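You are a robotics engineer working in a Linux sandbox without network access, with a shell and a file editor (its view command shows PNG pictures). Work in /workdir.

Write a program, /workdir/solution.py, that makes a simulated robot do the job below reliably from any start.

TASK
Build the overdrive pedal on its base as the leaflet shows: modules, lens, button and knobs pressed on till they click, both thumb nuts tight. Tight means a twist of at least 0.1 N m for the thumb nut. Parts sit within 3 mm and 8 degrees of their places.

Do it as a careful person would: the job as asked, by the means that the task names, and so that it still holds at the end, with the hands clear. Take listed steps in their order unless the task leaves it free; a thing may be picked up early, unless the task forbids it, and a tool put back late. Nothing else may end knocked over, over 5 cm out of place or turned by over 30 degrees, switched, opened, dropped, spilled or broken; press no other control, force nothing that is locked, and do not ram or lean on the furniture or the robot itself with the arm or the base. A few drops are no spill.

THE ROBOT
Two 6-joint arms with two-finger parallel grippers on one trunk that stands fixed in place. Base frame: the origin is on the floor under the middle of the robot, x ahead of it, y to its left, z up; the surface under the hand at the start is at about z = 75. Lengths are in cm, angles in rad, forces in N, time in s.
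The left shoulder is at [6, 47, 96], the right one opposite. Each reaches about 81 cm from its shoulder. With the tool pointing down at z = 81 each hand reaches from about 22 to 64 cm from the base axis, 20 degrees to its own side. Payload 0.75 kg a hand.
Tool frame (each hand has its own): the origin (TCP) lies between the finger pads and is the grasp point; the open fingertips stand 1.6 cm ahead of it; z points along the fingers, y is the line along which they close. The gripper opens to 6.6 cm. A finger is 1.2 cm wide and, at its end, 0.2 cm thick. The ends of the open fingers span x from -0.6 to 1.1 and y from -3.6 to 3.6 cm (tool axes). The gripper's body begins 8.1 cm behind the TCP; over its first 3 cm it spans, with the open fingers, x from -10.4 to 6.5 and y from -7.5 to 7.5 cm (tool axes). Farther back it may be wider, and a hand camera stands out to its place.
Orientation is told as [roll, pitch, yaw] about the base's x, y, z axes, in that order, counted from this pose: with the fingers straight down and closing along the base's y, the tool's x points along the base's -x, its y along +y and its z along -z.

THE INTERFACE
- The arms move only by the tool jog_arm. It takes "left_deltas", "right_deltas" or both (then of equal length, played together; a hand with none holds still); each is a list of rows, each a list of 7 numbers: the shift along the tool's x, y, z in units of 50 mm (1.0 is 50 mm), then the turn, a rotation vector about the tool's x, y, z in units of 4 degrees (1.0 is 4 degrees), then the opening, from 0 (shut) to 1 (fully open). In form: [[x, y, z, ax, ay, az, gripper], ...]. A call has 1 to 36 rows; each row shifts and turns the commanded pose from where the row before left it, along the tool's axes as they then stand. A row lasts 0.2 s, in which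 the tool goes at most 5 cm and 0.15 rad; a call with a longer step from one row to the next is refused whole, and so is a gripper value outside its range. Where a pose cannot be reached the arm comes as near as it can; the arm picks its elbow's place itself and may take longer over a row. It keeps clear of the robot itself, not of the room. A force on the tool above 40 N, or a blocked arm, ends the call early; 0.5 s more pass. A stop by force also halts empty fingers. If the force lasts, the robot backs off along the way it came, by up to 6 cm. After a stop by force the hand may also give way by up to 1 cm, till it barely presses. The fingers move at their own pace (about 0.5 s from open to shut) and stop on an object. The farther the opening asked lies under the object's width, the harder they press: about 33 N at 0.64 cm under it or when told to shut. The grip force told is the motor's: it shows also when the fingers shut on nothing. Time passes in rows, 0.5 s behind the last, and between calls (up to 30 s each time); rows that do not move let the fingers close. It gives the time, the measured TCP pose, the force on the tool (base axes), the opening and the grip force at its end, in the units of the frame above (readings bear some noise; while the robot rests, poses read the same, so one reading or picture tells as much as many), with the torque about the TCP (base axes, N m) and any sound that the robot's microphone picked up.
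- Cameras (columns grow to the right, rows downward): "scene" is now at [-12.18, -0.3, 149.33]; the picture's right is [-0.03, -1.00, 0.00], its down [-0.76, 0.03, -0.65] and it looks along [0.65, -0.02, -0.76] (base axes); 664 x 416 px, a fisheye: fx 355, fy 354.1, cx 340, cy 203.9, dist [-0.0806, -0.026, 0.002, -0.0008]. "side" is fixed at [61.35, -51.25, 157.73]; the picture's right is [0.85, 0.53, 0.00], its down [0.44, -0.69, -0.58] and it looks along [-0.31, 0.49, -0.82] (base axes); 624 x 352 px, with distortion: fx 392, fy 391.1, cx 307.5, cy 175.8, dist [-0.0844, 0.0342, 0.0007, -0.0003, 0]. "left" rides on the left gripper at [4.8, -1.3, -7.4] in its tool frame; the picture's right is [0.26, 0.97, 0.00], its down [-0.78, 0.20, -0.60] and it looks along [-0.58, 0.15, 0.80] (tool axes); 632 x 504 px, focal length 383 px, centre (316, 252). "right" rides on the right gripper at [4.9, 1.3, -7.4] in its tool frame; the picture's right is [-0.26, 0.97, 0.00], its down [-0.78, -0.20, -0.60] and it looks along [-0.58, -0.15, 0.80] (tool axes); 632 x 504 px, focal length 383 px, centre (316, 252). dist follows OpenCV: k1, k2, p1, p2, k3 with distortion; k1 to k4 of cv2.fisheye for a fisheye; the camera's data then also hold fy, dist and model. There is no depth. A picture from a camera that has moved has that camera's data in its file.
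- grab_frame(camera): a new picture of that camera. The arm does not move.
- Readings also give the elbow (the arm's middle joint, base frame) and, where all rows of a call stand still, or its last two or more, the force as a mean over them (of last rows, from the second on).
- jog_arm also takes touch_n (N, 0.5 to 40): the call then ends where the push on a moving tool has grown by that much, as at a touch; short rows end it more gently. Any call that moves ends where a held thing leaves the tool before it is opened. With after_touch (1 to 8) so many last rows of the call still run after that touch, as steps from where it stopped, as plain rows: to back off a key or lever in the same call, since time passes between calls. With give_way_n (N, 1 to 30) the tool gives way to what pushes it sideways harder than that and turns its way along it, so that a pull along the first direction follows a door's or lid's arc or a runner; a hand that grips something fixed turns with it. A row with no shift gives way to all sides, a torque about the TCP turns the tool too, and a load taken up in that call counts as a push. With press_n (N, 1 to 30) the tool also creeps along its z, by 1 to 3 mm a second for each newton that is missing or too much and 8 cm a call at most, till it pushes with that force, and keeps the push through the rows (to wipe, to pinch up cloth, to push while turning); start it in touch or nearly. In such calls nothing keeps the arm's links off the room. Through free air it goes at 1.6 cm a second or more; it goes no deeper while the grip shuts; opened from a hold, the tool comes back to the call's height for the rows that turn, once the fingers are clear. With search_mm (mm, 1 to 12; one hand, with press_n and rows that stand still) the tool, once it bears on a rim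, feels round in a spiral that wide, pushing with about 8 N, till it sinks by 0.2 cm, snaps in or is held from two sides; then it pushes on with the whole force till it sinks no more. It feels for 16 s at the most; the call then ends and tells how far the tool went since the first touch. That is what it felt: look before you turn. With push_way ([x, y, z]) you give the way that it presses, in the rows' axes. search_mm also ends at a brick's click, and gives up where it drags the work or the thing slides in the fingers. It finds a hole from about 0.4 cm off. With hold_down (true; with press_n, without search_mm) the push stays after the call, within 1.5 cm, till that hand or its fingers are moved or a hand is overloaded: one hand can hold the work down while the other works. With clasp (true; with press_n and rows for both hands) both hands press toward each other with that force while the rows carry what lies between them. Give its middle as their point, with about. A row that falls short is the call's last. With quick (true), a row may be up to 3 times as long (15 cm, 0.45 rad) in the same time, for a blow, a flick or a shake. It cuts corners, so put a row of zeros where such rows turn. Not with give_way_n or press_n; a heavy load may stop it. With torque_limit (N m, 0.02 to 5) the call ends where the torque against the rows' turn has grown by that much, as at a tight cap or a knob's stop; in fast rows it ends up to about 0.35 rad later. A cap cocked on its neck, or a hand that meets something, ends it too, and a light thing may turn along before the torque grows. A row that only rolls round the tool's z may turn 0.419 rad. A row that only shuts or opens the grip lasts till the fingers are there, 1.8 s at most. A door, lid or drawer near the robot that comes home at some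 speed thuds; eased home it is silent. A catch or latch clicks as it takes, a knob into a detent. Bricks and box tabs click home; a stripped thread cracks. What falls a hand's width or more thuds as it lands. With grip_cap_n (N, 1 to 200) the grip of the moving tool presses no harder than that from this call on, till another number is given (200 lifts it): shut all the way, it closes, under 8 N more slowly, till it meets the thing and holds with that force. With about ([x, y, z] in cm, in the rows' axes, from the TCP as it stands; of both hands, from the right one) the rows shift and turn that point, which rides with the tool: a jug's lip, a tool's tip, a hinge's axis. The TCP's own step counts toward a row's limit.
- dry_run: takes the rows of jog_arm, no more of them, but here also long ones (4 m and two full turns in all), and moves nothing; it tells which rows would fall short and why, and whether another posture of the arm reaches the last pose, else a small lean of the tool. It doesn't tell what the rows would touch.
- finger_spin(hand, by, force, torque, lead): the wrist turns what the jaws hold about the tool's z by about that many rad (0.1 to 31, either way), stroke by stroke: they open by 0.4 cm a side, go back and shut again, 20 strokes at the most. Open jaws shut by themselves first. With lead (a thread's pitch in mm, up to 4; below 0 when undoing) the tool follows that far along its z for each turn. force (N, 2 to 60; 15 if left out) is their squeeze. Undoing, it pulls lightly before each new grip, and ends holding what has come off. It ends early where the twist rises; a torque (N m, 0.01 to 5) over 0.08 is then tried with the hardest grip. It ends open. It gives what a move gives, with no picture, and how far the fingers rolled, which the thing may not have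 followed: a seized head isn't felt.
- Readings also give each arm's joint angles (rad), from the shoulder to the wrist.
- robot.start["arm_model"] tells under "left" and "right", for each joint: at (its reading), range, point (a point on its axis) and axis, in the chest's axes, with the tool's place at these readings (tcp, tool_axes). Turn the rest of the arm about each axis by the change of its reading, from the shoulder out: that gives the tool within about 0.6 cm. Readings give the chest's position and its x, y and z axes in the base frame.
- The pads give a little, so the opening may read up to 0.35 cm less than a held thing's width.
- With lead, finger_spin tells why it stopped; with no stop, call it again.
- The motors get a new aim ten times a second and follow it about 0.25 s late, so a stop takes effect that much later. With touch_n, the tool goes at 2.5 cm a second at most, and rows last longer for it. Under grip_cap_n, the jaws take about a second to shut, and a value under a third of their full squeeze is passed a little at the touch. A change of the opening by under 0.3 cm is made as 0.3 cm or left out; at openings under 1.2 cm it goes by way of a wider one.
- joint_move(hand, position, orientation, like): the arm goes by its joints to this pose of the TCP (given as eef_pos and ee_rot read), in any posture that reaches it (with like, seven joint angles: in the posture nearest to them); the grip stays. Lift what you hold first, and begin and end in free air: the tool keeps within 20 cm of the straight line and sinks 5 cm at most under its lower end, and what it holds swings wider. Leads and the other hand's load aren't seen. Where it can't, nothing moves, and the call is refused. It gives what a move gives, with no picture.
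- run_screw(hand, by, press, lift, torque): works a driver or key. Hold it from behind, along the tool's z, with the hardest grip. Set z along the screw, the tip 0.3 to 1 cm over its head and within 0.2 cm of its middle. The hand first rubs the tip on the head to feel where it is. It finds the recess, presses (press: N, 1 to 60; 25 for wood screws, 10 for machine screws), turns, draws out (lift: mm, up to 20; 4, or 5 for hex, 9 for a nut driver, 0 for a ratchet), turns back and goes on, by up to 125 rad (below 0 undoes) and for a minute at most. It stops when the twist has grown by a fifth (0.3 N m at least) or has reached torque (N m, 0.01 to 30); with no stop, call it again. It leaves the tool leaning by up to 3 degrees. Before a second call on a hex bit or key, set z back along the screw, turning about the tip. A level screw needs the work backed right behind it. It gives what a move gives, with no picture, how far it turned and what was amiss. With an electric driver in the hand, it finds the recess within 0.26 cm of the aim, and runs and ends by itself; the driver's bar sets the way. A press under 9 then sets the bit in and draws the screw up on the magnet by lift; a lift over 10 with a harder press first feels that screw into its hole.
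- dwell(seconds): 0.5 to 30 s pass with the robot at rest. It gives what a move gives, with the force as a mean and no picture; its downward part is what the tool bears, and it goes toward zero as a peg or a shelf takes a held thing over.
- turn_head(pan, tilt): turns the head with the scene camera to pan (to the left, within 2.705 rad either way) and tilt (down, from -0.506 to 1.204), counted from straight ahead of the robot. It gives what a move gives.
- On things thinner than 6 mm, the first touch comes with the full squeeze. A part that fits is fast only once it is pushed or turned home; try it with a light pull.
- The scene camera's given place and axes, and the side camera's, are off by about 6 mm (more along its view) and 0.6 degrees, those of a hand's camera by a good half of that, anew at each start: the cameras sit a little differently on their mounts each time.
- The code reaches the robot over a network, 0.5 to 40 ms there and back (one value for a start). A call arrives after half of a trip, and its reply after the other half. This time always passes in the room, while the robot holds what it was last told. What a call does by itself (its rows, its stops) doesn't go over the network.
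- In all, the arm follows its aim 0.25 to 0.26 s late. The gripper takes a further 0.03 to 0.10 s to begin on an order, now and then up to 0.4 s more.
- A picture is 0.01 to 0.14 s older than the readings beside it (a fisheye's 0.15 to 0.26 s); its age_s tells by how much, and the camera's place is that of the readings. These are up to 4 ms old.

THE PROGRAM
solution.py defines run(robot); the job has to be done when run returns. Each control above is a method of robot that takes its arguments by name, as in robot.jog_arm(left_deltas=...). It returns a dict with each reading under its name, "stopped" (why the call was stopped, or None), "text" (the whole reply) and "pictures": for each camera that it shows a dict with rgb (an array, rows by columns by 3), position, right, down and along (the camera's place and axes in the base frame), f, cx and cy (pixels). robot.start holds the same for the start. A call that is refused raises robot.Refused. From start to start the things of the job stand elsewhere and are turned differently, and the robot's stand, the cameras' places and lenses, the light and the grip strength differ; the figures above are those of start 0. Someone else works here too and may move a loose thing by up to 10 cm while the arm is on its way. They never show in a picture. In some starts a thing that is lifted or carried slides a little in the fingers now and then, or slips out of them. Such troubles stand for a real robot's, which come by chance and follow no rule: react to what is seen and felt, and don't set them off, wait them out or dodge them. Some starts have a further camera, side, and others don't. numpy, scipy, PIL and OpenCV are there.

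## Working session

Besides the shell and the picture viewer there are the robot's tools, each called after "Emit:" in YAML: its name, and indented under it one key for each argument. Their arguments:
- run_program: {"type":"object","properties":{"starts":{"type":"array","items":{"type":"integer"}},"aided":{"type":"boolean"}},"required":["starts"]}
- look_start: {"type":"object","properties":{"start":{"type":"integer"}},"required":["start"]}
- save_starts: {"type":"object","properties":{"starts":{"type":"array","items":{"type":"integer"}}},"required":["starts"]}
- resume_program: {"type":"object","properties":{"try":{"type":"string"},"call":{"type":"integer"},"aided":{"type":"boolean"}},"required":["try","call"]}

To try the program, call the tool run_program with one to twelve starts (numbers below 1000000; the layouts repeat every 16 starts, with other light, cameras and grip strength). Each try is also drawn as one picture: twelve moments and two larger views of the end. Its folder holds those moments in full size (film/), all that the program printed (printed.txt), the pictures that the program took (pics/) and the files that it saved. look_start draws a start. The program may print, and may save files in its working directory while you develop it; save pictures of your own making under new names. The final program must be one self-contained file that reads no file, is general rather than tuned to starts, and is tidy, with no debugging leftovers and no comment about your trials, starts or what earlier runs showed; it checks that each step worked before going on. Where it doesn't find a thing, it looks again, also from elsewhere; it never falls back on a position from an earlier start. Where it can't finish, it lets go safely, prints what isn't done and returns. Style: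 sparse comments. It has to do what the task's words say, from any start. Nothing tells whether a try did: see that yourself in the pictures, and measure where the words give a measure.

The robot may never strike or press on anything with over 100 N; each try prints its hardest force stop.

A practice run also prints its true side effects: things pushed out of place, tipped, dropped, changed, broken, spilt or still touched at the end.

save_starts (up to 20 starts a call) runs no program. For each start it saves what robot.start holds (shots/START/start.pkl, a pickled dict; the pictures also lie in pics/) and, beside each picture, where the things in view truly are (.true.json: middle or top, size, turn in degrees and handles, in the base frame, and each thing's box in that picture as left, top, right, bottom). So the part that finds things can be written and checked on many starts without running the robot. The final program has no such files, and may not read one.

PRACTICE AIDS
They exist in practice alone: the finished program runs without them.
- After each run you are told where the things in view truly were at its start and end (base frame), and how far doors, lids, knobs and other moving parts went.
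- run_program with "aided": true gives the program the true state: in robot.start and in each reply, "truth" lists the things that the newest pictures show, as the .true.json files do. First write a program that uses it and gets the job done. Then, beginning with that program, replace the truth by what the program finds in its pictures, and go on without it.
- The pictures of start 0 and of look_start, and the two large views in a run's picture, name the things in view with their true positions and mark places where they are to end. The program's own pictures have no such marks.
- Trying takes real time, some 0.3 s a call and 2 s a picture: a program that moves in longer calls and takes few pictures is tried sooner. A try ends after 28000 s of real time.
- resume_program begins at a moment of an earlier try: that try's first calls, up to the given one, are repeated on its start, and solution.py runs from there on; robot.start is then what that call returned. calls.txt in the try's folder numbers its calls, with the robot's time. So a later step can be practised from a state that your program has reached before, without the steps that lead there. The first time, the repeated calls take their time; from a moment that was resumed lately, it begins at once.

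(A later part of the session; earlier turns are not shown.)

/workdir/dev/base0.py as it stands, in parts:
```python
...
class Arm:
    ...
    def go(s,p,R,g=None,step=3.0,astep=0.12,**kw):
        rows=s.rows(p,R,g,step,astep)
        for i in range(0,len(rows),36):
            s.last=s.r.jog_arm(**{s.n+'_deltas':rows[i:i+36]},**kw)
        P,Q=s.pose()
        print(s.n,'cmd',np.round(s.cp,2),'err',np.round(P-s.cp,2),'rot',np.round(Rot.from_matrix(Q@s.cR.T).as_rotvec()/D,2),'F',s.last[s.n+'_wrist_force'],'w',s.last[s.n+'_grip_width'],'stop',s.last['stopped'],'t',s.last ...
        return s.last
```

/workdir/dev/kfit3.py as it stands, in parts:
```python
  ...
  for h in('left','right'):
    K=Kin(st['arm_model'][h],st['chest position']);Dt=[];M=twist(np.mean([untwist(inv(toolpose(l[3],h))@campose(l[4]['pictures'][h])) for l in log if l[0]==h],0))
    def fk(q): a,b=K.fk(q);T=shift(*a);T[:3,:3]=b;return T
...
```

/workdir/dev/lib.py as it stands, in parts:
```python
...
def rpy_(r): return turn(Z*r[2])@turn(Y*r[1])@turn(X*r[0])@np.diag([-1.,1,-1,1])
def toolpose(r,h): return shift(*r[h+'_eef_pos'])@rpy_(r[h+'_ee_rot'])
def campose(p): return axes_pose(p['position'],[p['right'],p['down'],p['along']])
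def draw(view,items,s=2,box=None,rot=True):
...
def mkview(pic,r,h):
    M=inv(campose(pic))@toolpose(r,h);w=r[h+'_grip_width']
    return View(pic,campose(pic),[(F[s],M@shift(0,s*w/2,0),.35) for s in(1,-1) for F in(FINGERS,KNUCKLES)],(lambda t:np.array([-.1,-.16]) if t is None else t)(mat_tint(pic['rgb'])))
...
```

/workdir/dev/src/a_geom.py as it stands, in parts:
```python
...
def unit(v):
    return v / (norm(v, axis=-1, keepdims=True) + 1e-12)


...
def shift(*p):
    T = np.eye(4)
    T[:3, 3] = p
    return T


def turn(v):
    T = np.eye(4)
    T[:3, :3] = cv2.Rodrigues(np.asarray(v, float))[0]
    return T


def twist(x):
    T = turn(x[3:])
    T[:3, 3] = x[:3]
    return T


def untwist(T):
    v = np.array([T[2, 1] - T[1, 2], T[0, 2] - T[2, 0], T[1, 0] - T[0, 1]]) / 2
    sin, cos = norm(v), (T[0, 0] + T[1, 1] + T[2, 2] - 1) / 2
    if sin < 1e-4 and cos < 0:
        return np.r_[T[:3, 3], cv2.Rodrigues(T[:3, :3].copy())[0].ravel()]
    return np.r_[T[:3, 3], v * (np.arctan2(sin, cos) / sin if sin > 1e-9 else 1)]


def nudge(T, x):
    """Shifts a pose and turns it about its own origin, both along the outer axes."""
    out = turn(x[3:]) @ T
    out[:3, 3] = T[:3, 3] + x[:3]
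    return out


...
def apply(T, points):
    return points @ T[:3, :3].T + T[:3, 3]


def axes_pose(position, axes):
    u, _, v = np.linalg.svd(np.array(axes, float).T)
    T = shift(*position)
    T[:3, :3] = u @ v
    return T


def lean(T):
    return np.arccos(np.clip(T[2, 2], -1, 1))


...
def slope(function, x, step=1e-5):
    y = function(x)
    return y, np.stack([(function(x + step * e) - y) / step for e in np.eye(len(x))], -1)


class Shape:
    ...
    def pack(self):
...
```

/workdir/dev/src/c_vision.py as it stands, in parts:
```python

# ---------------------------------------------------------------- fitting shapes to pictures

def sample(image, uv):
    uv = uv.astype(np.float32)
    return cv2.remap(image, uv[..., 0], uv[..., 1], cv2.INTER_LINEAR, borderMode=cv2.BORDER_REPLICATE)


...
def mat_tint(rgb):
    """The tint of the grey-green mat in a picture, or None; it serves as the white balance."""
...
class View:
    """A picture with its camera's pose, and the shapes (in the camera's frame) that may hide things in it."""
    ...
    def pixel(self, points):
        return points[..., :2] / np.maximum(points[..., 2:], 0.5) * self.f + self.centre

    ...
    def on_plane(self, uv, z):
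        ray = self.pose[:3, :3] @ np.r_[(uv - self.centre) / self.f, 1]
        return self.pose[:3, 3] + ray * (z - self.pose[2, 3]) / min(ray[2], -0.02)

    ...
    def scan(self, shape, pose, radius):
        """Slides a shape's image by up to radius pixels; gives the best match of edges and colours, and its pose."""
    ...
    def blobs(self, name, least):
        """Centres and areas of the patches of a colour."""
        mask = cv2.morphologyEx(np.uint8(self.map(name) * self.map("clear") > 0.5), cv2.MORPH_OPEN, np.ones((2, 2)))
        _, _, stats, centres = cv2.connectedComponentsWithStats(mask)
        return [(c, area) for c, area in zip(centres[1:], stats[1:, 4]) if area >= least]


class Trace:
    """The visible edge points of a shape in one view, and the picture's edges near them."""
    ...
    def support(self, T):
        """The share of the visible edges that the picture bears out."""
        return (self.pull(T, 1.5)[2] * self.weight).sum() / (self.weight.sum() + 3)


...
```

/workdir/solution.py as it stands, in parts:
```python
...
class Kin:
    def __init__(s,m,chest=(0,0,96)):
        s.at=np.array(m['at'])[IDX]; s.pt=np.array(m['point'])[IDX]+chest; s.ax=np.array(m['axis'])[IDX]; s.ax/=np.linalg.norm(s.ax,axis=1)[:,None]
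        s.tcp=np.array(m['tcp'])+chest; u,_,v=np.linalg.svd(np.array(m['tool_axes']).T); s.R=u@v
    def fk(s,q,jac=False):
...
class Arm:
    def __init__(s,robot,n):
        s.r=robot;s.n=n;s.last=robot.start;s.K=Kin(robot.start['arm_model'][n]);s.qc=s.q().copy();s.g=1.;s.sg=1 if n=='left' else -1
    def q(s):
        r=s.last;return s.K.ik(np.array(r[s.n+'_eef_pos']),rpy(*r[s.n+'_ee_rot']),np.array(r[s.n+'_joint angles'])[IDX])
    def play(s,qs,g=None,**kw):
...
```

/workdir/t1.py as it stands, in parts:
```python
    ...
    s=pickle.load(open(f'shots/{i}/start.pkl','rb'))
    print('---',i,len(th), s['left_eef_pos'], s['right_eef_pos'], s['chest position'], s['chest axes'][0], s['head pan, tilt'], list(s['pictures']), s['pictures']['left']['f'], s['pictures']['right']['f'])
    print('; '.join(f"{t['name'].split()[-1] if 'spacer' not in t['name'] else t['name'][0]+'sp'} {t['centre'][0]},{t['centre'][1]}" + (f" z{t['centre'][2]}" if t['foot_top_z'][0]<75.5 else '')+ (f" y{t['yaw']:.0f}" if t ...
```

View /tmp/a.png

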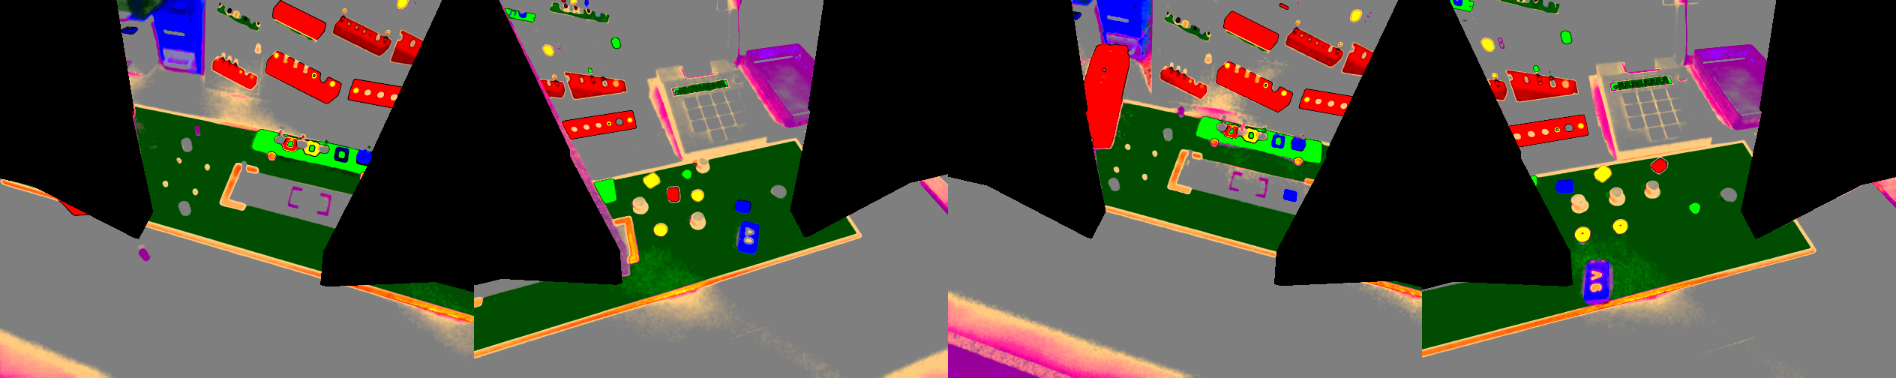

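```bash
cd /workdir && df -h /workdir | tail -1; cat > dev/src/d_arm.py <<'E'


# ---------------------------------------------------------------- the arms

class Trouble(Exception):
    """A step did not go as planned."""


def hand_pose(yaw, pitch=0.0):
    """Fingers down, the camera looking toward yaw; pitch swings the fingers that way."""
    return turn(Z * yaw) @ turn(Y * (np.pi - pitch))


class Arm:
    JOINTS = [0, 1, 3, 4, 5, 6]
    FRICTION = np.array([6, 14.5, 9.5, 4, 3, 6]) * 1e-3      # how far a joint trails its aim
    SAG = np.array([0, -4.5, -1.5, 0, 0, 0]) * 1e-3
    PLAY = np.array([1, 1, 1, 1.5, 2, 7]) * 1e-3
    WOBBLE = np.array([1, 1, 1.5, 1.5, 2, 3]) * 1e-3         # what the calibration cannot foresee
    # errors: joint offsets, bending under weight, play in the gears, the shoulder's and the flange's pose
    USUAL = np.r_[np.zeros(6), 0, -0.008, -0.017, 0, -0.008, 0, -PLAY * (0.8, 0.5, 0.5, 0.5, 0.8, 0.9), np.zeros(12)]
    SPREAD = np.r_[0.02, 0.025, 0.03, 0.045, 0.045, 0.06, 1e-4, 0.008, 0.01, 0.012, 0.012, 0.01, PLAY * 0.5,
                   0.15, 0.15, 0.15, 0.006, 0.006, 0.002, 0.15, 0.1, 0.2, 0.005, 0.005, 0.005]

    def __init__(self, robot, name):
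        self.robot, self.name, self.side = robot, name, 1 if name == "left" else -1
        model, start = robot.start["arm_model"][name], robot.start
        chest = axes_pose(start["chest position"], start["chest axes"])
        self.at, self.range = (np.array(model[key])[self.JOINTS] for key in ("at", "range"))
        self.pivots = apply(chest, np.array(model["point"])[self.JOINTS])
        self.axes = unit(np.array(model["axis"])[self.JOINTS] @ chest[:3, :3].T)
        self.flange = chest @ axes_pose(model["tcp"], model["tool_axes"])
        self.shoulder = self.pivots[1]
        self.upper, self.fore, self.reach = norm(np.diff(np.vstack([self.pivots[[1, 2, 4]], self.flange[:3, 3]]), axis=0), axis=1)
        self.zero = 0
        self.zero = self.at - self.rough_joints(self.flange)
        self.errors, self.slack = self.USUAL.copy(), np.zeros(6)
        self.q, self.opening, self.held, self.hold = self.at, 6.6, None, None
        self.read(start)
        self.lag = self.SAG.copy()
        self.aim = self.q + self.lag
        picture = start["pictures"][name]
        self.mount = inv(self.chain(self.q)[0]) @ axes_pose(picture["position"], [picture[k] for k in ("right", "down", "along")])
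        self.balance = np.array([-0.12, -0.13])

    def chain(self, q):
        """The tool's pose as the motors tell it, and each joint's axis and a point on it."""
        T, axes, pivots = np.eye(4), np.empty((6, 3)), np.empty((6, 3))
        for i, (axis, pivot, angle) in enumerate(zip(self.axes, self.pivots, q - self.at)):
            axes[i], pivots[i] = T[:3, :3] @ axis, T[:3, :3] @ pivot + T[:3, 3]
            step = turn(axis * angle)
            step[:3, 3] = pivot - step[:3, :3] @ pivot
            T = T @ step
        return T @ self.flange, axes, pivots

    def tool(self, q=None, slack=None, errors=None):
        """Where the tool truly is."""
        q, slack = (self.q if q is None else q), (self.slack if slack is None else slack)
        e = self.errors if errors is None else errors
        T, axes, pivots = self.chain(q)
        arm = apply(T, np.array([-1.5, 0, -10])) - pivots
        lever = (axes[:, 0] * arm[:, 1] - axes[:, 1] * arm[:, 0]) / 30
        T = self.chain(q + e[:6] + e[6:12] * lever + e[12:18] * slack)[0]
        return shift(*self.shoulder) @ twist(e[18:24]) @ shift(*-self.shoulder) @ T @ twist(e[24:])

    def stretch(self, T):
        return norm(T[:3, 3] - self.reach * T[:3, 2] - self.shoulder)

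    def rough_joints(self, T):
        wrist = T[:3, 3] - self.reach * T[:3, 2] - self.shoulder
        d, a, b = np.clip(norm(wrist), 5, self.upper + self.fore - 0.01), self.upper, self.fore
        waist = np.arctan2(wrist[1], wrist[0])
        shoulder = np.arccos(wrist[2] / norm(wrist)) - np.arccos((a * a + d * d - b * b) / (2 * a * d))
        elbow = np.pi - np.arccos((a * a + b * b - d * d) / (2 * a * b))
        M = (turn(Z * waist) @ turn(Y * (shoulder + elbow))).T @ T
        roll, spin = np.arctan2(M[1, 2], M[0, 2]), np.arctan2(M[2, 1], -M[2, 0])
        return np.array([-self.side * waist, shoulder, elbow, -self.side * roll, lean(M), -self.side * spin]) + self.zero

    def reaches(self, T, stretch=58.8, spare=0.1):
        q = self.rough_joints(T) - self.errors[:6]
        return (24 < self.stretch(T) < stretch and q[4] > 0.3 and abs(q[3]) < 1.7
                and (q > self.range[:, 0] + spare).all() and (q < self.range[:, 1] - spare).all())

    def refine(self, T, q, pose_of):
        for _ in range(8):
            here, axes, pivots = self.chain(q)
            miss = gap(pose_of(q), T)
            J = np.vstack([np.cross(axes, here[:3, 3] - pivots).T, axes.T * 20])
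            q = q + np.linalg.solve(J.T @ J + 1e-3 * np.eye(6), J.T @ (miss * (1, 1, 1, 20, 20, 20)))
            if norm(miss) < 1e-3:
                break
        return q

    def joints(self, T, slack=None):
        return self.refine(T, self.rough_joints(T) - self.errors[:6], lambda q: self.tool(q, slack))

    def read(self, reply):
        roll, pitch, yaw = reply[self.name + "_ee_rot"]
        T = shift(*reply[self.name + "_eef_pos"]) @ turn(Z * yaw) @ turn(Y * pitch) @ turn(X * roll) @ turn(Y * np.pi)
        q = np.array(reply[self.name + "_joint angles"])[self.JOINTS]
        self.q = (q + self.refine(T, q, lambda q: self.chain(q)[0])) / 2
        self.reply, self.width = reply, reply[self.name + "_grip_width"]
        self.force = np.array(reply[self.name + "_wrist_force"])

    def send(self, aims, **options):
        """Plays one row for each aim; tells whether the arm was stopped on the way."""
        poses = [self.chain(q)[0] for q in [self.aim] + list(aims)]
        rows = [[*map(float, untwist(inv(A) @ B) / np.repeat((5, 4 * DEG), 3)), float(np.clip(self.opening / 6.6, 0, 1))]
                for A, B in zip(poses, poses[1:])]
        for i in range(0, len(rows), 36):
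            self.read(self.robot.jog_arm(**{self.name + "_deltas": rows[i:i + 36]}, **options))
            self.aim = aims[min(i + 36, len(aims)) - 1]
            if self.reply["stopped"] or "fell short" in self.reply["text"] or abs(self.aim - self.q).max() > 0.25:
                self.aim, self.lag = self.q.copy(), self.SAG.copy()
                return True
        return False

    def follow(self, path, pace=3.5, **options):
        """Goes through these joint angles, with the aim ahead by what friction takes, and eases out at the end."""
        knots, steps = [self.q] + list(path), []
        for a, b in zip(knots, knots[1:]):
            poses = [self.chain(a + (b - a) * t)[0] for t in np.linspace(0, 1, 7)]
            moves = np.array([gap(A, B) for A, B in zip(poses, poses[1:])])
            n = int(6 * max(norm(moves[:, :3], axis=1).max() / pace, norm(moves[:, 3:], axis=1).max() / 0.11)) + 1
            steps += [a + (b - a) * (i + 1) / n for i in range(n)]
        if len(steps) > 1:
            steps[-1:] = [steps[-2] + (steps[-1] - steps[-2]) * t for t in (0.6, 0.9, 1)]
        start, before, aims, slack = self.q, self.q, [], self.slack
        side = np.clip((self.aim - self.q - self.lag) / self.FRICTION, -1, 1)
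        for q in steps:
            side = np.clip(side + (q - before) / 4e-4, -1, 1)
            slack = np.clip(slack + (q - before) / self.PLAY, -1, 1)
            aims.append(q + self.lag + side * self.FRICTION)
            before = q
        stopped = self.send(aims, **options)
        self.slack = slack if len(steps) > 3 else np.clip(self.slack + (self.q - start) / self.PLAY, -1, 1)
        if not stopped and not options:
            moved = (self.q - start) * side > 1e-3
            self.lag = self.lag + np.where(moved, 0.7, 0.35 * (abs(side) == 1)) * (steps[-1] - self.q)
        return stopped

    def line(self, T, pace=3.5, **options):
        here = self.tool()
        way = gap(here, T)
        n = int(max(norm(way[:3]) / 1.5, norm(way[3:]) / 0.1)) + 1
        return self.follow([self.joints(nudge(here, way * (i + 1) / n)) for i in range(n)], pace, **options)

    def settle(self, T, close=0.05, tries=6):
        """Creeps up on a pose till the readings agree with it."""
        for _ in range(tries):
            miss = gap(self.tool(), T)
            if norm(miss[:3] * (1, 1, 0.5)) < close and norm(miss[3:]) < close * 0.25:
                break
            goal = self.joints(T)
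            self.follow([self.joints(T, np.clip(self.slack + (goal - self.q) / self.PLAY, -1, 1))])

    def grip(self, opening, **options):
        self.opening = opening
        self.send([self.aim], **options)

    def pieces(self, T, width):
        """The gripper's shapes and their poses."""
        return [(PALMS[self.side], T)] + [(shapes[s], T @ shift(0, s * width / 2, 0))
                                          for s in (1, -1) for shapes in (FINGERS, KNUCKLES)]

    def bones(self, q):
        pivots = self.chain(q)[2]
        return np.vstack([np.linspace(pivots[1], pivots[2], 7), np.linspace(pivots[2], pivots[4], 9)])


class Calibration:
    """Finds both arms' errors and the pedal's pose from sightings of the pedal."""

    def __init__(self, arms, pedal):
        self.arms, self.guess, self.sightings = arms, pedal, []
        self.usual = np.r_[Arm.USUAL, Arm.USUAL, np.zeros(4)]
        self.spread = np.r_[Arm.SPREAD, Arm.SPREAD, 3, 3, 0.3, 0.1]
        self.x, self.cov = self.usual.copy(), np.diag(self.spread ** 2)

    def pedal(self, x=None):
        x = (self.x if x is None else x)[-4:]
        return nudge(self.guess, np.r_[x[:3], 0, 0, x[3]])

    def share(self, arm):
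        return np.r_[np.arange(30) + 30 * self.arms.index(arm), 60:64]

    def expect(self, arm, q, slack, x):
        return inv(arm.tool(q, slack, x[:30]) @ arm.mount) @ self.pedal(x)

    def linear(self, arm, q, slack):
        x = self.x[self.share(arm)]
        back = inv(self.expect(arm, q, slack, x))
        J = np.zeros((6, len(self.x)))
        J[:, self.share(arm)] = slope(lambda y: untwist(back @ self.expect(arm, q, slack, y)), x)[1]
        wobble = J[:, self.share(arm)[:6]] * Arm.WOBBLE
        return J, wobble @ wobble.T + np.diag([0.03, 0.03, 0.03, 1e-3, 1e-3, 1e-3]) ** 2

    def doubt(self, arm):
        """The covariance of the pedal's pose as this arm's camera will see it now."""
        J, noise = self.linear(arm, arm.q, arm.slack)
        return J @ self.cov @ J.T + noise

    def add(self, arm, seen, info):
        error = inv(info / 6 + np.diag([5, 5, 5, 0.3, 0.3, 0.3]) ** -2.0)
        self.sightings.append([arm, arm.q, arm.slack, seen, error, None])
        for _ in range(3 if len(self.sightings) < 20 else 1):
            H, push = np.diag(self.spread ** -2.0), (self.usual - self.x) / self.spread ** 2
            for sighting in self.sightings:
                arm, q, slack, seen, error, linear = sighting
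                if linear is None or len(self.sightings) in (2, 5, 9, 14, 19):
                    sighting[5] = linear = self.linear(arm, q, slack)
                miss = untwist(inv(self.expect(arm, q, slack, self.x[self.share(arm)])) @ seen)
                weight = inv(linear[1] + error)
                if sighting is not self.sightings[-1] or _ or len(self.sightings) >= 20:
                    weight = weight / max(1, miss @ weight @ miss / 15)
                H += linear[0].T @ weight @ linear[0]
                push += linear[0].T @ weight @ miss
            self.cov = inv(H)
            self.x = self.x + self.cov @ push
        for arm in self.arms:
            arm.errors = self.x[self.share(arm)[:30]]
E
cat > dev/src/e_bench.py <<'E'


# ---------------------------------------------------------------- the bench: what stands where, and moving among it

class Thing:
    def __init__(self, kind, pose, shape=None):
        self.kind, self.pose, self.shape = kind, pose, (shape or SHAPES[kind]).pack()
        self.fitted = False

    @property
    def centre(self):
        return apply(self.pose, self.shape.middle)


def apart(a, A, b, B, limit):
    """The distance between two posed shapes, if under limit."""
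    a.pack(), b.pack()
    if norm(apply(A, a.middle) - apply(B, b.middle)) > a.radius + b.radius + max(limit, 0):
        return limit
    T = inv(B) @ A
    return a.distance(apply(inv(T), b.points), b.distance(apply(T, a.points), limit))


class Bench:
    def __init__(self, robot):
        self.robot = robot
        self.arms = [Arm(robot, "left"), Arm(robot, "right")]
        self.base, self.calibration, self.things = None, None, []
        self.mat = None
        self.wall = np.inf

    def other(self, arm):
        return self.arms[arm is self.arms[0]]

    def level(self, height):
        return (self.base.pose[2, 3] if self.base else 77) + height

    def room(self, arm, T, width, load=(), skip=(), limit=1.5):
        """The least gap between the hand at T, with its load, and anything else."""
        pieces = arm.pieces(T, width) + [(shape, T @ hold) for shape, hold in load]
        other = self.other(arm)
        things = [(t.shape, t.pose) for t in self.things + [self.mat] if t and t not in skip and t is not arm.held]
        for shape, pose in pieces:
            corners = apply(pose, np.vstack(shape.corners))
            limit = min(limit, corners[:, 2].min() - self.level(TABLE if self.mat else MAT), self.wall - corners[:, 0].max())
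            for obstacle, place in things:
                limit = apart(shape, pose, obstacle, place, limit)
            if limit < -0.2:
                return limit
        there = other.tool()
        if norm(there[:3, 3] - T[:3, 3]) < 50:
            theirs, bones = other.pieces(there, other.width), other.bones(other.q)
            if other.held:
                theirs.append((other.held.shape, there @ other.hold))
            mine = arm.bones(arm.rough_joints(T))
            limit = min(limit, norm(mine[:, None] - bones, axis=2).min() - 11,
                        theirs[0][0].distance(apply(inv(there), mine), 9) - 7)
            for shape, pose in pieces:
                limit = min(limit, shape.distance(apply(inv(pose), bones), 9) - 7,
                            *(apart(shape, pose, b, B, 4) - 2 for b, B in theirs))
        return limit

    def raised(self, arm, T, height):
        """The pose lifted to a height, and drawn in toward the shoulder as far as the reach asks."""
        T = shift(0, 0, max(0, height - T[2, 3])) @ T
        inward = unit((arm.shoulder - T[:3, 3]) * (1, 1, 0))
        for _ in range(20):
            if arm.stretch(T) > 59.2:
                T = shift(*inward * 0.5) @ T
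        return T

    def route(self, arm, T, width):
        """Joint angles that lead to T with room all the way, or None."""
        load = [(arm.held.shape, arm.hold)] if arm.held else []
        here, goal = arm.tool(), arm.joints(T)
        ends = [(P[:3, 3], self.room(arm, P, width, load) - 0.1) for P in (here, T)]

        def free(path):
            for a, b in zip([arm.q] + path, path):
                n = int(norm((b - a) * (55, 50, 35, 20, 20, 12)) / 1.5) + 1
                for t in np.random.default_rng(0).permutation(n):
                    P = arm.tool(a + (b - a) * (t + 0.5) / n)
                    need = min(1.0, *(room + 0.12 * norm(P[:3, 3] - p) for p, room in ends))
                    if self.room(arm, P, width, load, limit=1.0) < need:
                        return False
            return True

        if free([goal]):
            return [goal]
        low = max(min(here[2, 3], T[2, 3]), self.level(3))
        for back, rise in itertools.product((0, 7, 14), (1.5, 4, 7, 10, 14, 19)):
            first, last = (self.raised(arm, P, low + rise) for P in (here, T))
            way = [first] + [shift(-back, arm.side * back / 2, 0) @ P for P in (first, last) if back] + [last]
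            path = [arm.joints(P) for P in way] + [goal]
            if free(path):
                return path
        return None

    def travel(self, arm, T, opening=None):
        opening = arm.opening if opening is None else opening
        width = arm.width if arm.held else max(opening, arm.width)
        path = self.route(arm, T, width)
        if path is None and self.park(self.other(arm)):
            path = self.route(arm, T, width)
        if path is None:
            raise Trouble(f"no free way for the {arm.name} arm")
        arm.opening = opening
        if arm.follow(path, 2.5 if arm.held else 3.5):
            raise Trouble(f"the {arm.name} arm was stopped on its way")

    def park(self, arm):
        """Takes an arm out of the other's way; tells whether it moved."""
        T = shift(31, arm.side * 40, self.level(20)) @ hand_pose(-arm.side * 0.3)
        path = None if norm(arm.tool()[:3, 3] - T[:3, 3]) < 3 else self.route(arm, T, arm.width)
        if path:
            arm.follow(path)
        return bool(path)

    def viewpoint(self, arm, target, distance, orientation, ray=17 * DEG):
        """The tool's pose that puts the target in the clear part of the picture."""
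        eye = arm.mount[:3, 3]
        spot = eye + distance * unit(np.array([-np.tan(ray), -eye[1] / distance, 1]))
        return shift(*target) @ orientation @ shift(*-spot)

    def look(self, arm, picture=None):
        picture = picture or self.robot.grab_frame(camera=arm.name)["pictures"][arm.name]
        tool, other = arm.tool(), self.other(arm)
        back = inv(tool @ arm.mount)
        screens = [(shape, back @ T, 0.1 if self.calibration else 0.5) for shape, T in arm.pieces(tool, arm.width)[1:]]
        screens += [(shape, back @ T, 0.25) for shape, T in other.pieces(other.tool(), other.width)]
        return View(picture, tool @ arm.mount, screens, arm.balance)

    # -- calibration

    def find_base(self):
        """Looks over the bench till one of the hands sees the base plate."""
        spots = [(x, y, yaw) for yaw in (0, 0.7) for x, y in ((33, 8), (33, 22), (42, 10), (26, 5))]
        for (x, y, yaw), arm in itertools.product(spots, self.arms):
            self.park(self.other(arm))
            self.travel(arm, shift(x, arm.side * y, self.level(24)) @ hand_pose(-arm.side * yaw), 6.6)
            view = self.look(arm)
            tint = mat_tint(view.rgb)
            view.balance = view.balance if tint is None else tint
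            guesses = []
            for centre, area in view.blobs("blue", 40):
                p = view.on_plane(centre, self.level(-0.7))
                if 0.3 < area / (2 * view.f / norm(p - view.pose[:3, 3])) ** 2 < 2:
                    guesses += [view.scan(BASE, shift(*p) @ turn(Z * a) @ shift(-SWITCH, 0, 0), 8)
                                for a in np.arange(0, 360, 5) * DEG]
            if guesses:
                T = max(guesses, key=lambda guess: guess[0])[1]
                fit = Fit([(view, BASE)], lambda d: [inv(view.pose) @ nudge(T, d)], [1.5] * 3 + [0.06] * 3, (10, 6, 4, 3))
                if fit.support[0] > 0.6 and fit.seen[0] > 100:
                    self.base = Thing("base", T, BASE)
                    self.things.append(self.base)
                    self.wall = T[0, 3] + 13
                    return arm
        raise Trouble("the base plate was not found")

    def fit_mount(self, arm, shots):
        """Finds where the camera sits on the gripper, from the fingers' edges in (view, opening) pairs."""
        bare = [(View({"rgb": v.rgb, "f": v.f, "cx": v.centre[0] + 0.5, "cy": v.centre[1] + 0.5}, None, [], arm.balance), w)
                for v, w in shots]
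        terms = [(view, FINGERS[s]) for view, _ in bare for s in (1, -1)]
        sigma = np.array([0.25, 0.25, 0.35, 0.007, 0.007, 0.007])

        def place(x):
            back = inv(arm.mount @ twist(x))
            return [back @ shift(0, s * w / 2, 0) for _, w in bare for s in (1, -1)]

        traces = [Trace(view, shape, T) for (view, shape), T in zip(terms, place(np.zeros(6)))]
        shades = [np.log(trace.view.map("smooth").mean(2) + 10) for trace in traces]

        def contrast(x, d):
            total = 0
            for trace, shade, T in zip(traces, shades, place(x)):
                uv, n = trace.view.pixel(apply(T, trace.points[trace.rim])), trace.normal[trace.rim] * d
                total += np.minimum(np.diff(sample(shade, np.stack([uv - n, uv + n])), axis=0), 0.6).sum()
            return total

        x = np.zeros(6)
        for d in (14, 8, 4, 2):
            best = contrast(x, d)
            for _, step in itertools.product(range(4), np.vstack([np.eye(6)[:3], -np.eye(6)[:3]]) * d * 0.012):
                while (score := contrast(x + step, d)) > best:
                    x, best = x + step, score
        fit = Fit(terms, place, sigma, (5, 3, 3), x)
        if np.mean(fit.support) < 0.5:
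            raise Trouble(f"the {arm.name} fingers were not made out")
        arm.mount = arm.mount @ twist(fit.x)
        return fit

    def anchor(self, arm, view):
        """Corrects a view's pose by what is fixed to the pedal, and lets the calibration learn from it."""
        fixed = [t for t in self.things if t is self.base or t.fitted]
        doubt = np.linalg.cholesky(self.calibration.doubt(arm) * 2)
        pedal = inv(view.pose) @ self.base.pose
        blur = norm(doubt[:3], axis=1).max() * view.f / norm(pedal[:3, 3])
        start = np.zeros(6)
        if blur > 6:
            turns = np.linspace(-2, 2, 9) * norm(doubt[5])
            found = max((view.scan(BASE, self.base.pose @ turn(Z * a), int(min(3 * blur, 110))) for a in turns),
                        key=lambda guess: guess[0])[1]
            start = np.linalg.solve(doubt, untwist(inv(self.base.pose) @ found))
        inner = [inv(self.base.pose) @ t.pose for t in fixed]
        fit = Fit([(view, t.shape) for t in fixed], lambda x: [pedal @ twist(doubt @ x) @ T for T in inner],
                  np.ones(6), (10, 6, 4, 3) if blur > 6 else (8, 4, 3), start)
        self.last = fit
        if sum(fit.seen) < 40 or np.average(fit.support, weights=fit.seen) < 0.5:
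            return False
        seen = pedal @ twist(doubt @ fit.x)
        self.calibration.add(arm, seen, inv(doubt).T @ fit.info @ inv(doubt))
        pose = self.calibration.pedal()
        for thing, T in zip(fixed, inner):
            thing.pose = pose @ T
        view.pose = pose @ inv(seen)
        return True

    def calibrate(self):
        first = self.find_base()
        self.calibration = Calibration(self.arms, self.base.pose)
        for arm in (first, self.other(first)):
            self.park(self.other(arm))
            shots = []
            for opening in (2.4, 4.2, 6.6):
                self.travel(arm, shift(31 + opening / 2, arm.side * 20, self.level(17)) @ hand_pose(0, -0.2), opening)
                arm.grip(opening)
                shots.append((self.look(arm), arm.width))
            tints_seen = [t for t in (mat_tint(view.rgb) for view, _ in shots) if t is not None]
            arm.balance = np.median(tints_seen, axis=0) if tints_seen else arm.balance
            self.last = self.fit_mount(arm, shots)
            log('mount', arm.name, self.last.x, np.round(self.last.support, 2), arm.balance)
            good = 0
            for yaw, pitch, distance, along in ((0, 10, 31, 0), (45, 20, 24, 0), (90, 5, 22, 2), (130, 0, 26, 0), (60, 40, 17, -3),
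                                                (20, 30, 19, 3), (0, 0, 16, 5), (-45, 0, 24, 2), (-90, 0, 20, 3), (75, 15, 15, 5),
                                                (30, -15, 27, 0)):
                target = self.base.pose[:3, 3] + Y * arm.side * along
                good += self.glance(arm, target, distance, hand_pose(-arm.side * yaw * DEG, pitch * DEG))
            if good < 6:
                raise Trouble(f"the {arm.name} camera could not be calibrated")

    def glance(self, arm, target, distance, orientation):
        outward = unit((target - arm.shoulder) * (1, 1, 0))
        for tilt, more in itertools.product(np.arange(0, 50, 5) * DEG, (0, 3)):
            T = self.viewpoint(arm, target, distance + more, turn(np.cross(outward, Z) * tilt) @ orientation, 25 * DEG)
            if arm.reaches(T, 57.5) and self.room(arm, T, 6.6, limit=3) >= 2:
                self.travel(arm, T, 6.6)
                view = self.look(arm)
                before = view.pose
                ok = self.anchor(arm, view)
                log('glance', arm.name, ok, round(tilt / DEG), np.round(self.last.support, 2), np.round(self.last.seen), untwist(inv(inv(before) @ self.base.pose) @ inv(view.pose) @ self.base.pose) * np.repeat((10, 1 / DEG), 3))
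                return ok
        return False
E
cat > dev/devhead.py <<'E'


# ==== DEV
import pickle, time, traceback, os
np.set_printoptions(precision=2, suppress=True, linewidth=200)
LOGF = None
SHOTS = []
T0 = time.time()
def log(*a):
    global LOGF
    if LOGF is None: LOGF = open('log.txt', 'w')
    print(f'[{time.time()-T0:.0f} c{Rec.n} p{len(SHOTS)}]', *[round(float(x), 2) if isinstance(x, (float, np.floating)) else x for x in a], file=LOGF, flush=True)
class Rec:
    n = 0; truth = None
    def __init__(s, r): s.r = r; s.start = r.start; s.Refused = r.Refused; Rec.truth = r.start.get('truth')
    def __getattr__(s, k):
        if k.startswith('__') or k == 'r': raise AttributeError(k)
        def f(**kw):
            o = getattr(s.r, k)(**kw); Rec.n += 1
            if o.get('truth'): Rec.truth = o['truth']
            extra = [l for l in o['text'].split('\n') if not l.startswith(('clock', 'left_', 'right_', 'chest', 'head pan', 'truth'))]
            if k != 'grab_frame' and (o.get('stopped') or any(l.strip() for l in extra)): log('  <', k, {a: b for a, b in kw.items() if 'deltas' not in a}, o.get('stopped'), ' / '.join(extra)[:400])
            return o
        return f
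_look = Bench.look
def look(self, arm, picture=None):
    v = _look(self, arm, picture)
    SHOTS.append(dict(arm=arm.name, q=arm.q, slack=arm.slack, width=arm.width, pose=v.pose, view=v, png=cv2.imencode('.png', v.rgb)[1], truth=Rec.truth, call=Rec.n, balance=v.balance, mount=arm.mount,
        other=(self.other(arm).tool(), self.other(arm).width), things=[(t.kind, t.pose) for t in self.things], held=[(a.name, a.held.kind, a.hold) for a in self.arms if a.held]))
    for s in SHOTS[:-40]:
        if 'view' in s: s['final'] = s.pop('view').pose
    return v
Bench.look = look
def dump():
    pickle.dump([{**{k: v for k, v in s.items() if k != 'view'}, **({'final': s['view'].pose} if 'view' in s else {})} for s in SHOTS], open('shots.pkl', 'wb'))
E
cat > dev/x_survey.py <<'E'
def run(robot):
    b = Bench(Rec(robot))
    try:
        b.calibrate()
        for a in b.arms: log(a.name, a.errors[:18] / DEG, a.errors[18:])
        log(untwist(b.base.pose))
        for arm in b.arms:
            b.park(b.other(arm))
            bx = b.base.pose[0, 3]
            for x, y, yaw, pitch in [(25, 4, 0, 0), (25, 20, 0, 0), (26, 36, 0, 0), (bx - 7, 36, 0, 0), (bx - 7, 24, 0, 0), (bx - 7, 12, 0, 10), (bx - 2, 16, 0, 15), (bx - 2, 28, 0, 15), (bx - 2, 40, 0, 15), (bx - 8, 25, 0, 50)]:
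                b.travel(arm, shift(x, y * arm.side + (b.base.pose[1, 3] if y in (12, 16, 28) else 0), b.level(18)) @ hand_pose(0, pitch * DEG), 6.6)
                b.look(arm)
    except Exception: log(traceback.format_exc()); print(traceback.format_exc()[-300:])
    dump(); pickle.dump(dict(start={k: v for k, v in robot.start.items() if k != 'pictures'}, x=b.calibration.x, base=b.base.pose, mounts=[a.mount for a in b.arms], errors=[a.errors for a in b.arms]), open('cal.pkl', 'wb'))
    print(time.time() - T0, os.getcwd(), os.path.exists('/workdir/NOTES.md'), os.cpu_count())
E
cat > dev/mk.sh <<'E'
#!/bin/bash
cd /workdir; cat dev/src/*.py dev/devhead.py "$@" > solution.py; python -m py_compile solution.py && wc -l solution.py
E
chmod +x dev/mk.sh; dev/mk.sh dev/x_survey.py
cat >> dev/lib.py <<'E'
def log(*a): print(*[round(float(x),2) if isinstance(x,(float,np.floating)) else x for x in a])
class Fake:
    "kinematic stand-in for offline checks"
    class Refused(Exception): pass
    def __init__(s,start): s.start=start
E
cat > /tmp/z.py <<'E'
import sys,time;sys.path.insert(0,'dev')
from lib import *
st=pickle.load(open('shots/0/start.pkl','rb'));b=Bench(Fake(st))
for a in b.arms:
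    print(a.upper,a.fore,a.reach,a.zero,a.q,untwist(inv(a.chain(a.q)[0])@toolpose(st,a.name)),untwist(a.mount))
    T=shift(40,10*a.side,85)@hand_pose(.5,.3);t=time.time();q=a.joints(T);print(q,a.rough_joints(T),gap(a.tool(q),T),time.time()-t,a.reaches(T))
    t=time.time();print(b.room(a,T,3),b.route(a,T,3),time.time()-t)
print(hand_pose(0,.3))
E
python /tmp/z.py; grep -rh -i "short" runs/00*/printed.txt runs/00*/calls.txt | cut -c1-400 | head -5
```

```text
/dev/vda        252G  1.8G   80G   3% /
1104 solution.py
30.58607853256119 29.99921832314969 19.975069461706507 [-0.001 -0.196  0.195  0.001  0.001 -0.001] [ 0.932  0.426  1.035 -0.     1.703  0.927] [-0.002  0.004 -0.001 -0.    -0.    -0.   ] [ 4.763 -1.293 -7.418 -0.542 -0.418  1.265]
[ 0.944  0.599  1.391 -0.333  1.106  1.592] [ 0.944  0.613  1.407 -0.334  1.107  1.593] [-0.  0. -0.  0.  0.  0.] 0.0015192031860351562 True
1.5 [array([ 0.944,  0.599,  1.391, -0.333,  1.106,  1.592])] 0.021175622940063477
30.589275898589033 29.998353288139004 19.974368575752276 [ 0.    -0.196  0.196  0.001  0.001 -0.001] [0.719 0.173 1.421 0.    1.569 0.716] [ 0.013  0.002  0.001  0.     0.    -0.   ] [ 4.866  1.238 -7.372 -0.447 -0.583  1.759]
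[ 0.87   0.468  1.624 -0.158  0.744  0.471] [ 0.87   0.482  1.642 -0.158  0.745  0.471] [-0. -0. -0. -0.  0. -0.] 0.0015728473663330078 True
1.5 [array([ 0.87 ,  0.468,  1.624, -0.158,  0.744,  0.471])] 0.023749113082885742
[[-0.955  0.     0.296  0.   ]
 [ 0.     1.     0.     0.   ]
 [-0.296  0.    -0.955  0.   ]
 [ 0.     0.     0.     1.   ]]
{'stopped': None, 'text': 'left hand would fall short: row 1 (row 1: the arm is stretched; short by 16.4 cm and 0.0 rad; no clear posture reaches the last pose from here)', 'left hand would fall short': 'row 1 (row 1: the arm is stretched; short by 16.4 cm and 0.0 rad; no clear posture reaches the last pose from here)', 'pictures': {}}
```

```bash
cd /workdir; ls; ls dev dev/src runs; wc -l dev/src/*.py
```

```text
Finger inner faces recede ~4.5 deg toward the root: a held part >=1.2 wide is still visible through the slit from the own camera. Idle hand can act as "watcher" (board, cover).
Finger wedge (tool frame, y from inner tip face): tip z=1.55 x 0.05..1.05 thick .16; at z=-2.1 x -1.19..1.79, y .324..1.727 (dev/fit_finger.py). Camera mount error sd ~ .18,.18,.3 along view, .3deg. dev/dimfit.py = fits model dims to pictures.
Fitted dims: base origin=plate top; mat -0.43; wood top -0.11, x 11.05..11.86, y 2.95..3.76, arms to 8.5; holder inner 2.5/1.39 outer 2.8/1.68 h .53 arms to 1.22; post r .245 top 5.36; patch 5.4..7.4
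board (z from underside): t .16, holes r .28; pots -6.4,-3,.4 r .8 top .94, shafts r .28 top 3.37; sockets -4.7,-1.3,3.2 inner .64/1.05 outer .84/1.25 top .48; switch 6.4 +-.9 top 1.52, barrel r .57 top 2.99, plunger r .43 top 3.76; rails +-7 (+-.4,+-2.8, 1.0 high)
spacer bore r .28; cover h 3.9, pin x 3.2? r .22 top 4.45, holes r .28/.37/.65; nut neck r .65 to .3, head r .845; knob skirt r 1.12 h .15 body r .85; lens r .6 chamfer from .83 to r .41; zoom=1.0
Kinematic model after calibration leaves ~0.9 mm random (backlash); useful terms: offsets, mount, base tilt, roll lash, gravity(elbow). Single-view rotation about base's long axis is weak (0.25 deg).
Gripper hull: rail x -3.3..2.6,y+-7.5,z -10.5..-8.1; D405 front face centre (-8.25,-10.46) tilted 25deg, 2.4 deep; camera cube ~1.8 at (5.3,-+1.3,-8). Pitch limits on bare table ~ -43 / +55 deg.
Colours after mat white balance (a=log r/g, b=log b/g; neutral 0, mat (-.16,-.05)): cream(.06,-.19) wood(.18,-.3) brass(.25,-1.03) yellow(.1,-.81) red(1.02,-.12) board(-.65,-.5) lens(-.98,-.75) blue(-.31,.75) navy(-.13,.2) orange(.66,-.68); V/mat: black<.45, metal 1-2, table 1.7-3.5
__pycache__
dev
pics
runs
shots
solution.py
start0
t1.py
dev:
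an1.py
ba.py
base0.py
base1.py
big.pkl
devhead.py
dimfit.py
fit_big.py
fit_finger.py
fit_small.py
kfit.py
kfit2.py
kfit3.py
kin.py
lib.py
mk.sh
mont.py
ortho.py
poses.pkl
show.py
src
x_survey.py

dev/src:
a_geom.py
b_parts.py
c_vision.py
d_arm.py
e_bench.py

runs:
002_start0
003_start0
004_start0
004_start2
005_start0
006_start0
007_start0
008_start0
009_start0
  223 dev/src/a_geom.py
  105 dev/src/b_parts.py
  252 dev/src/c_vision.py
  221 dev/src/d_arm.py
  253 dev/src/e_bench.py
 1054 total
```

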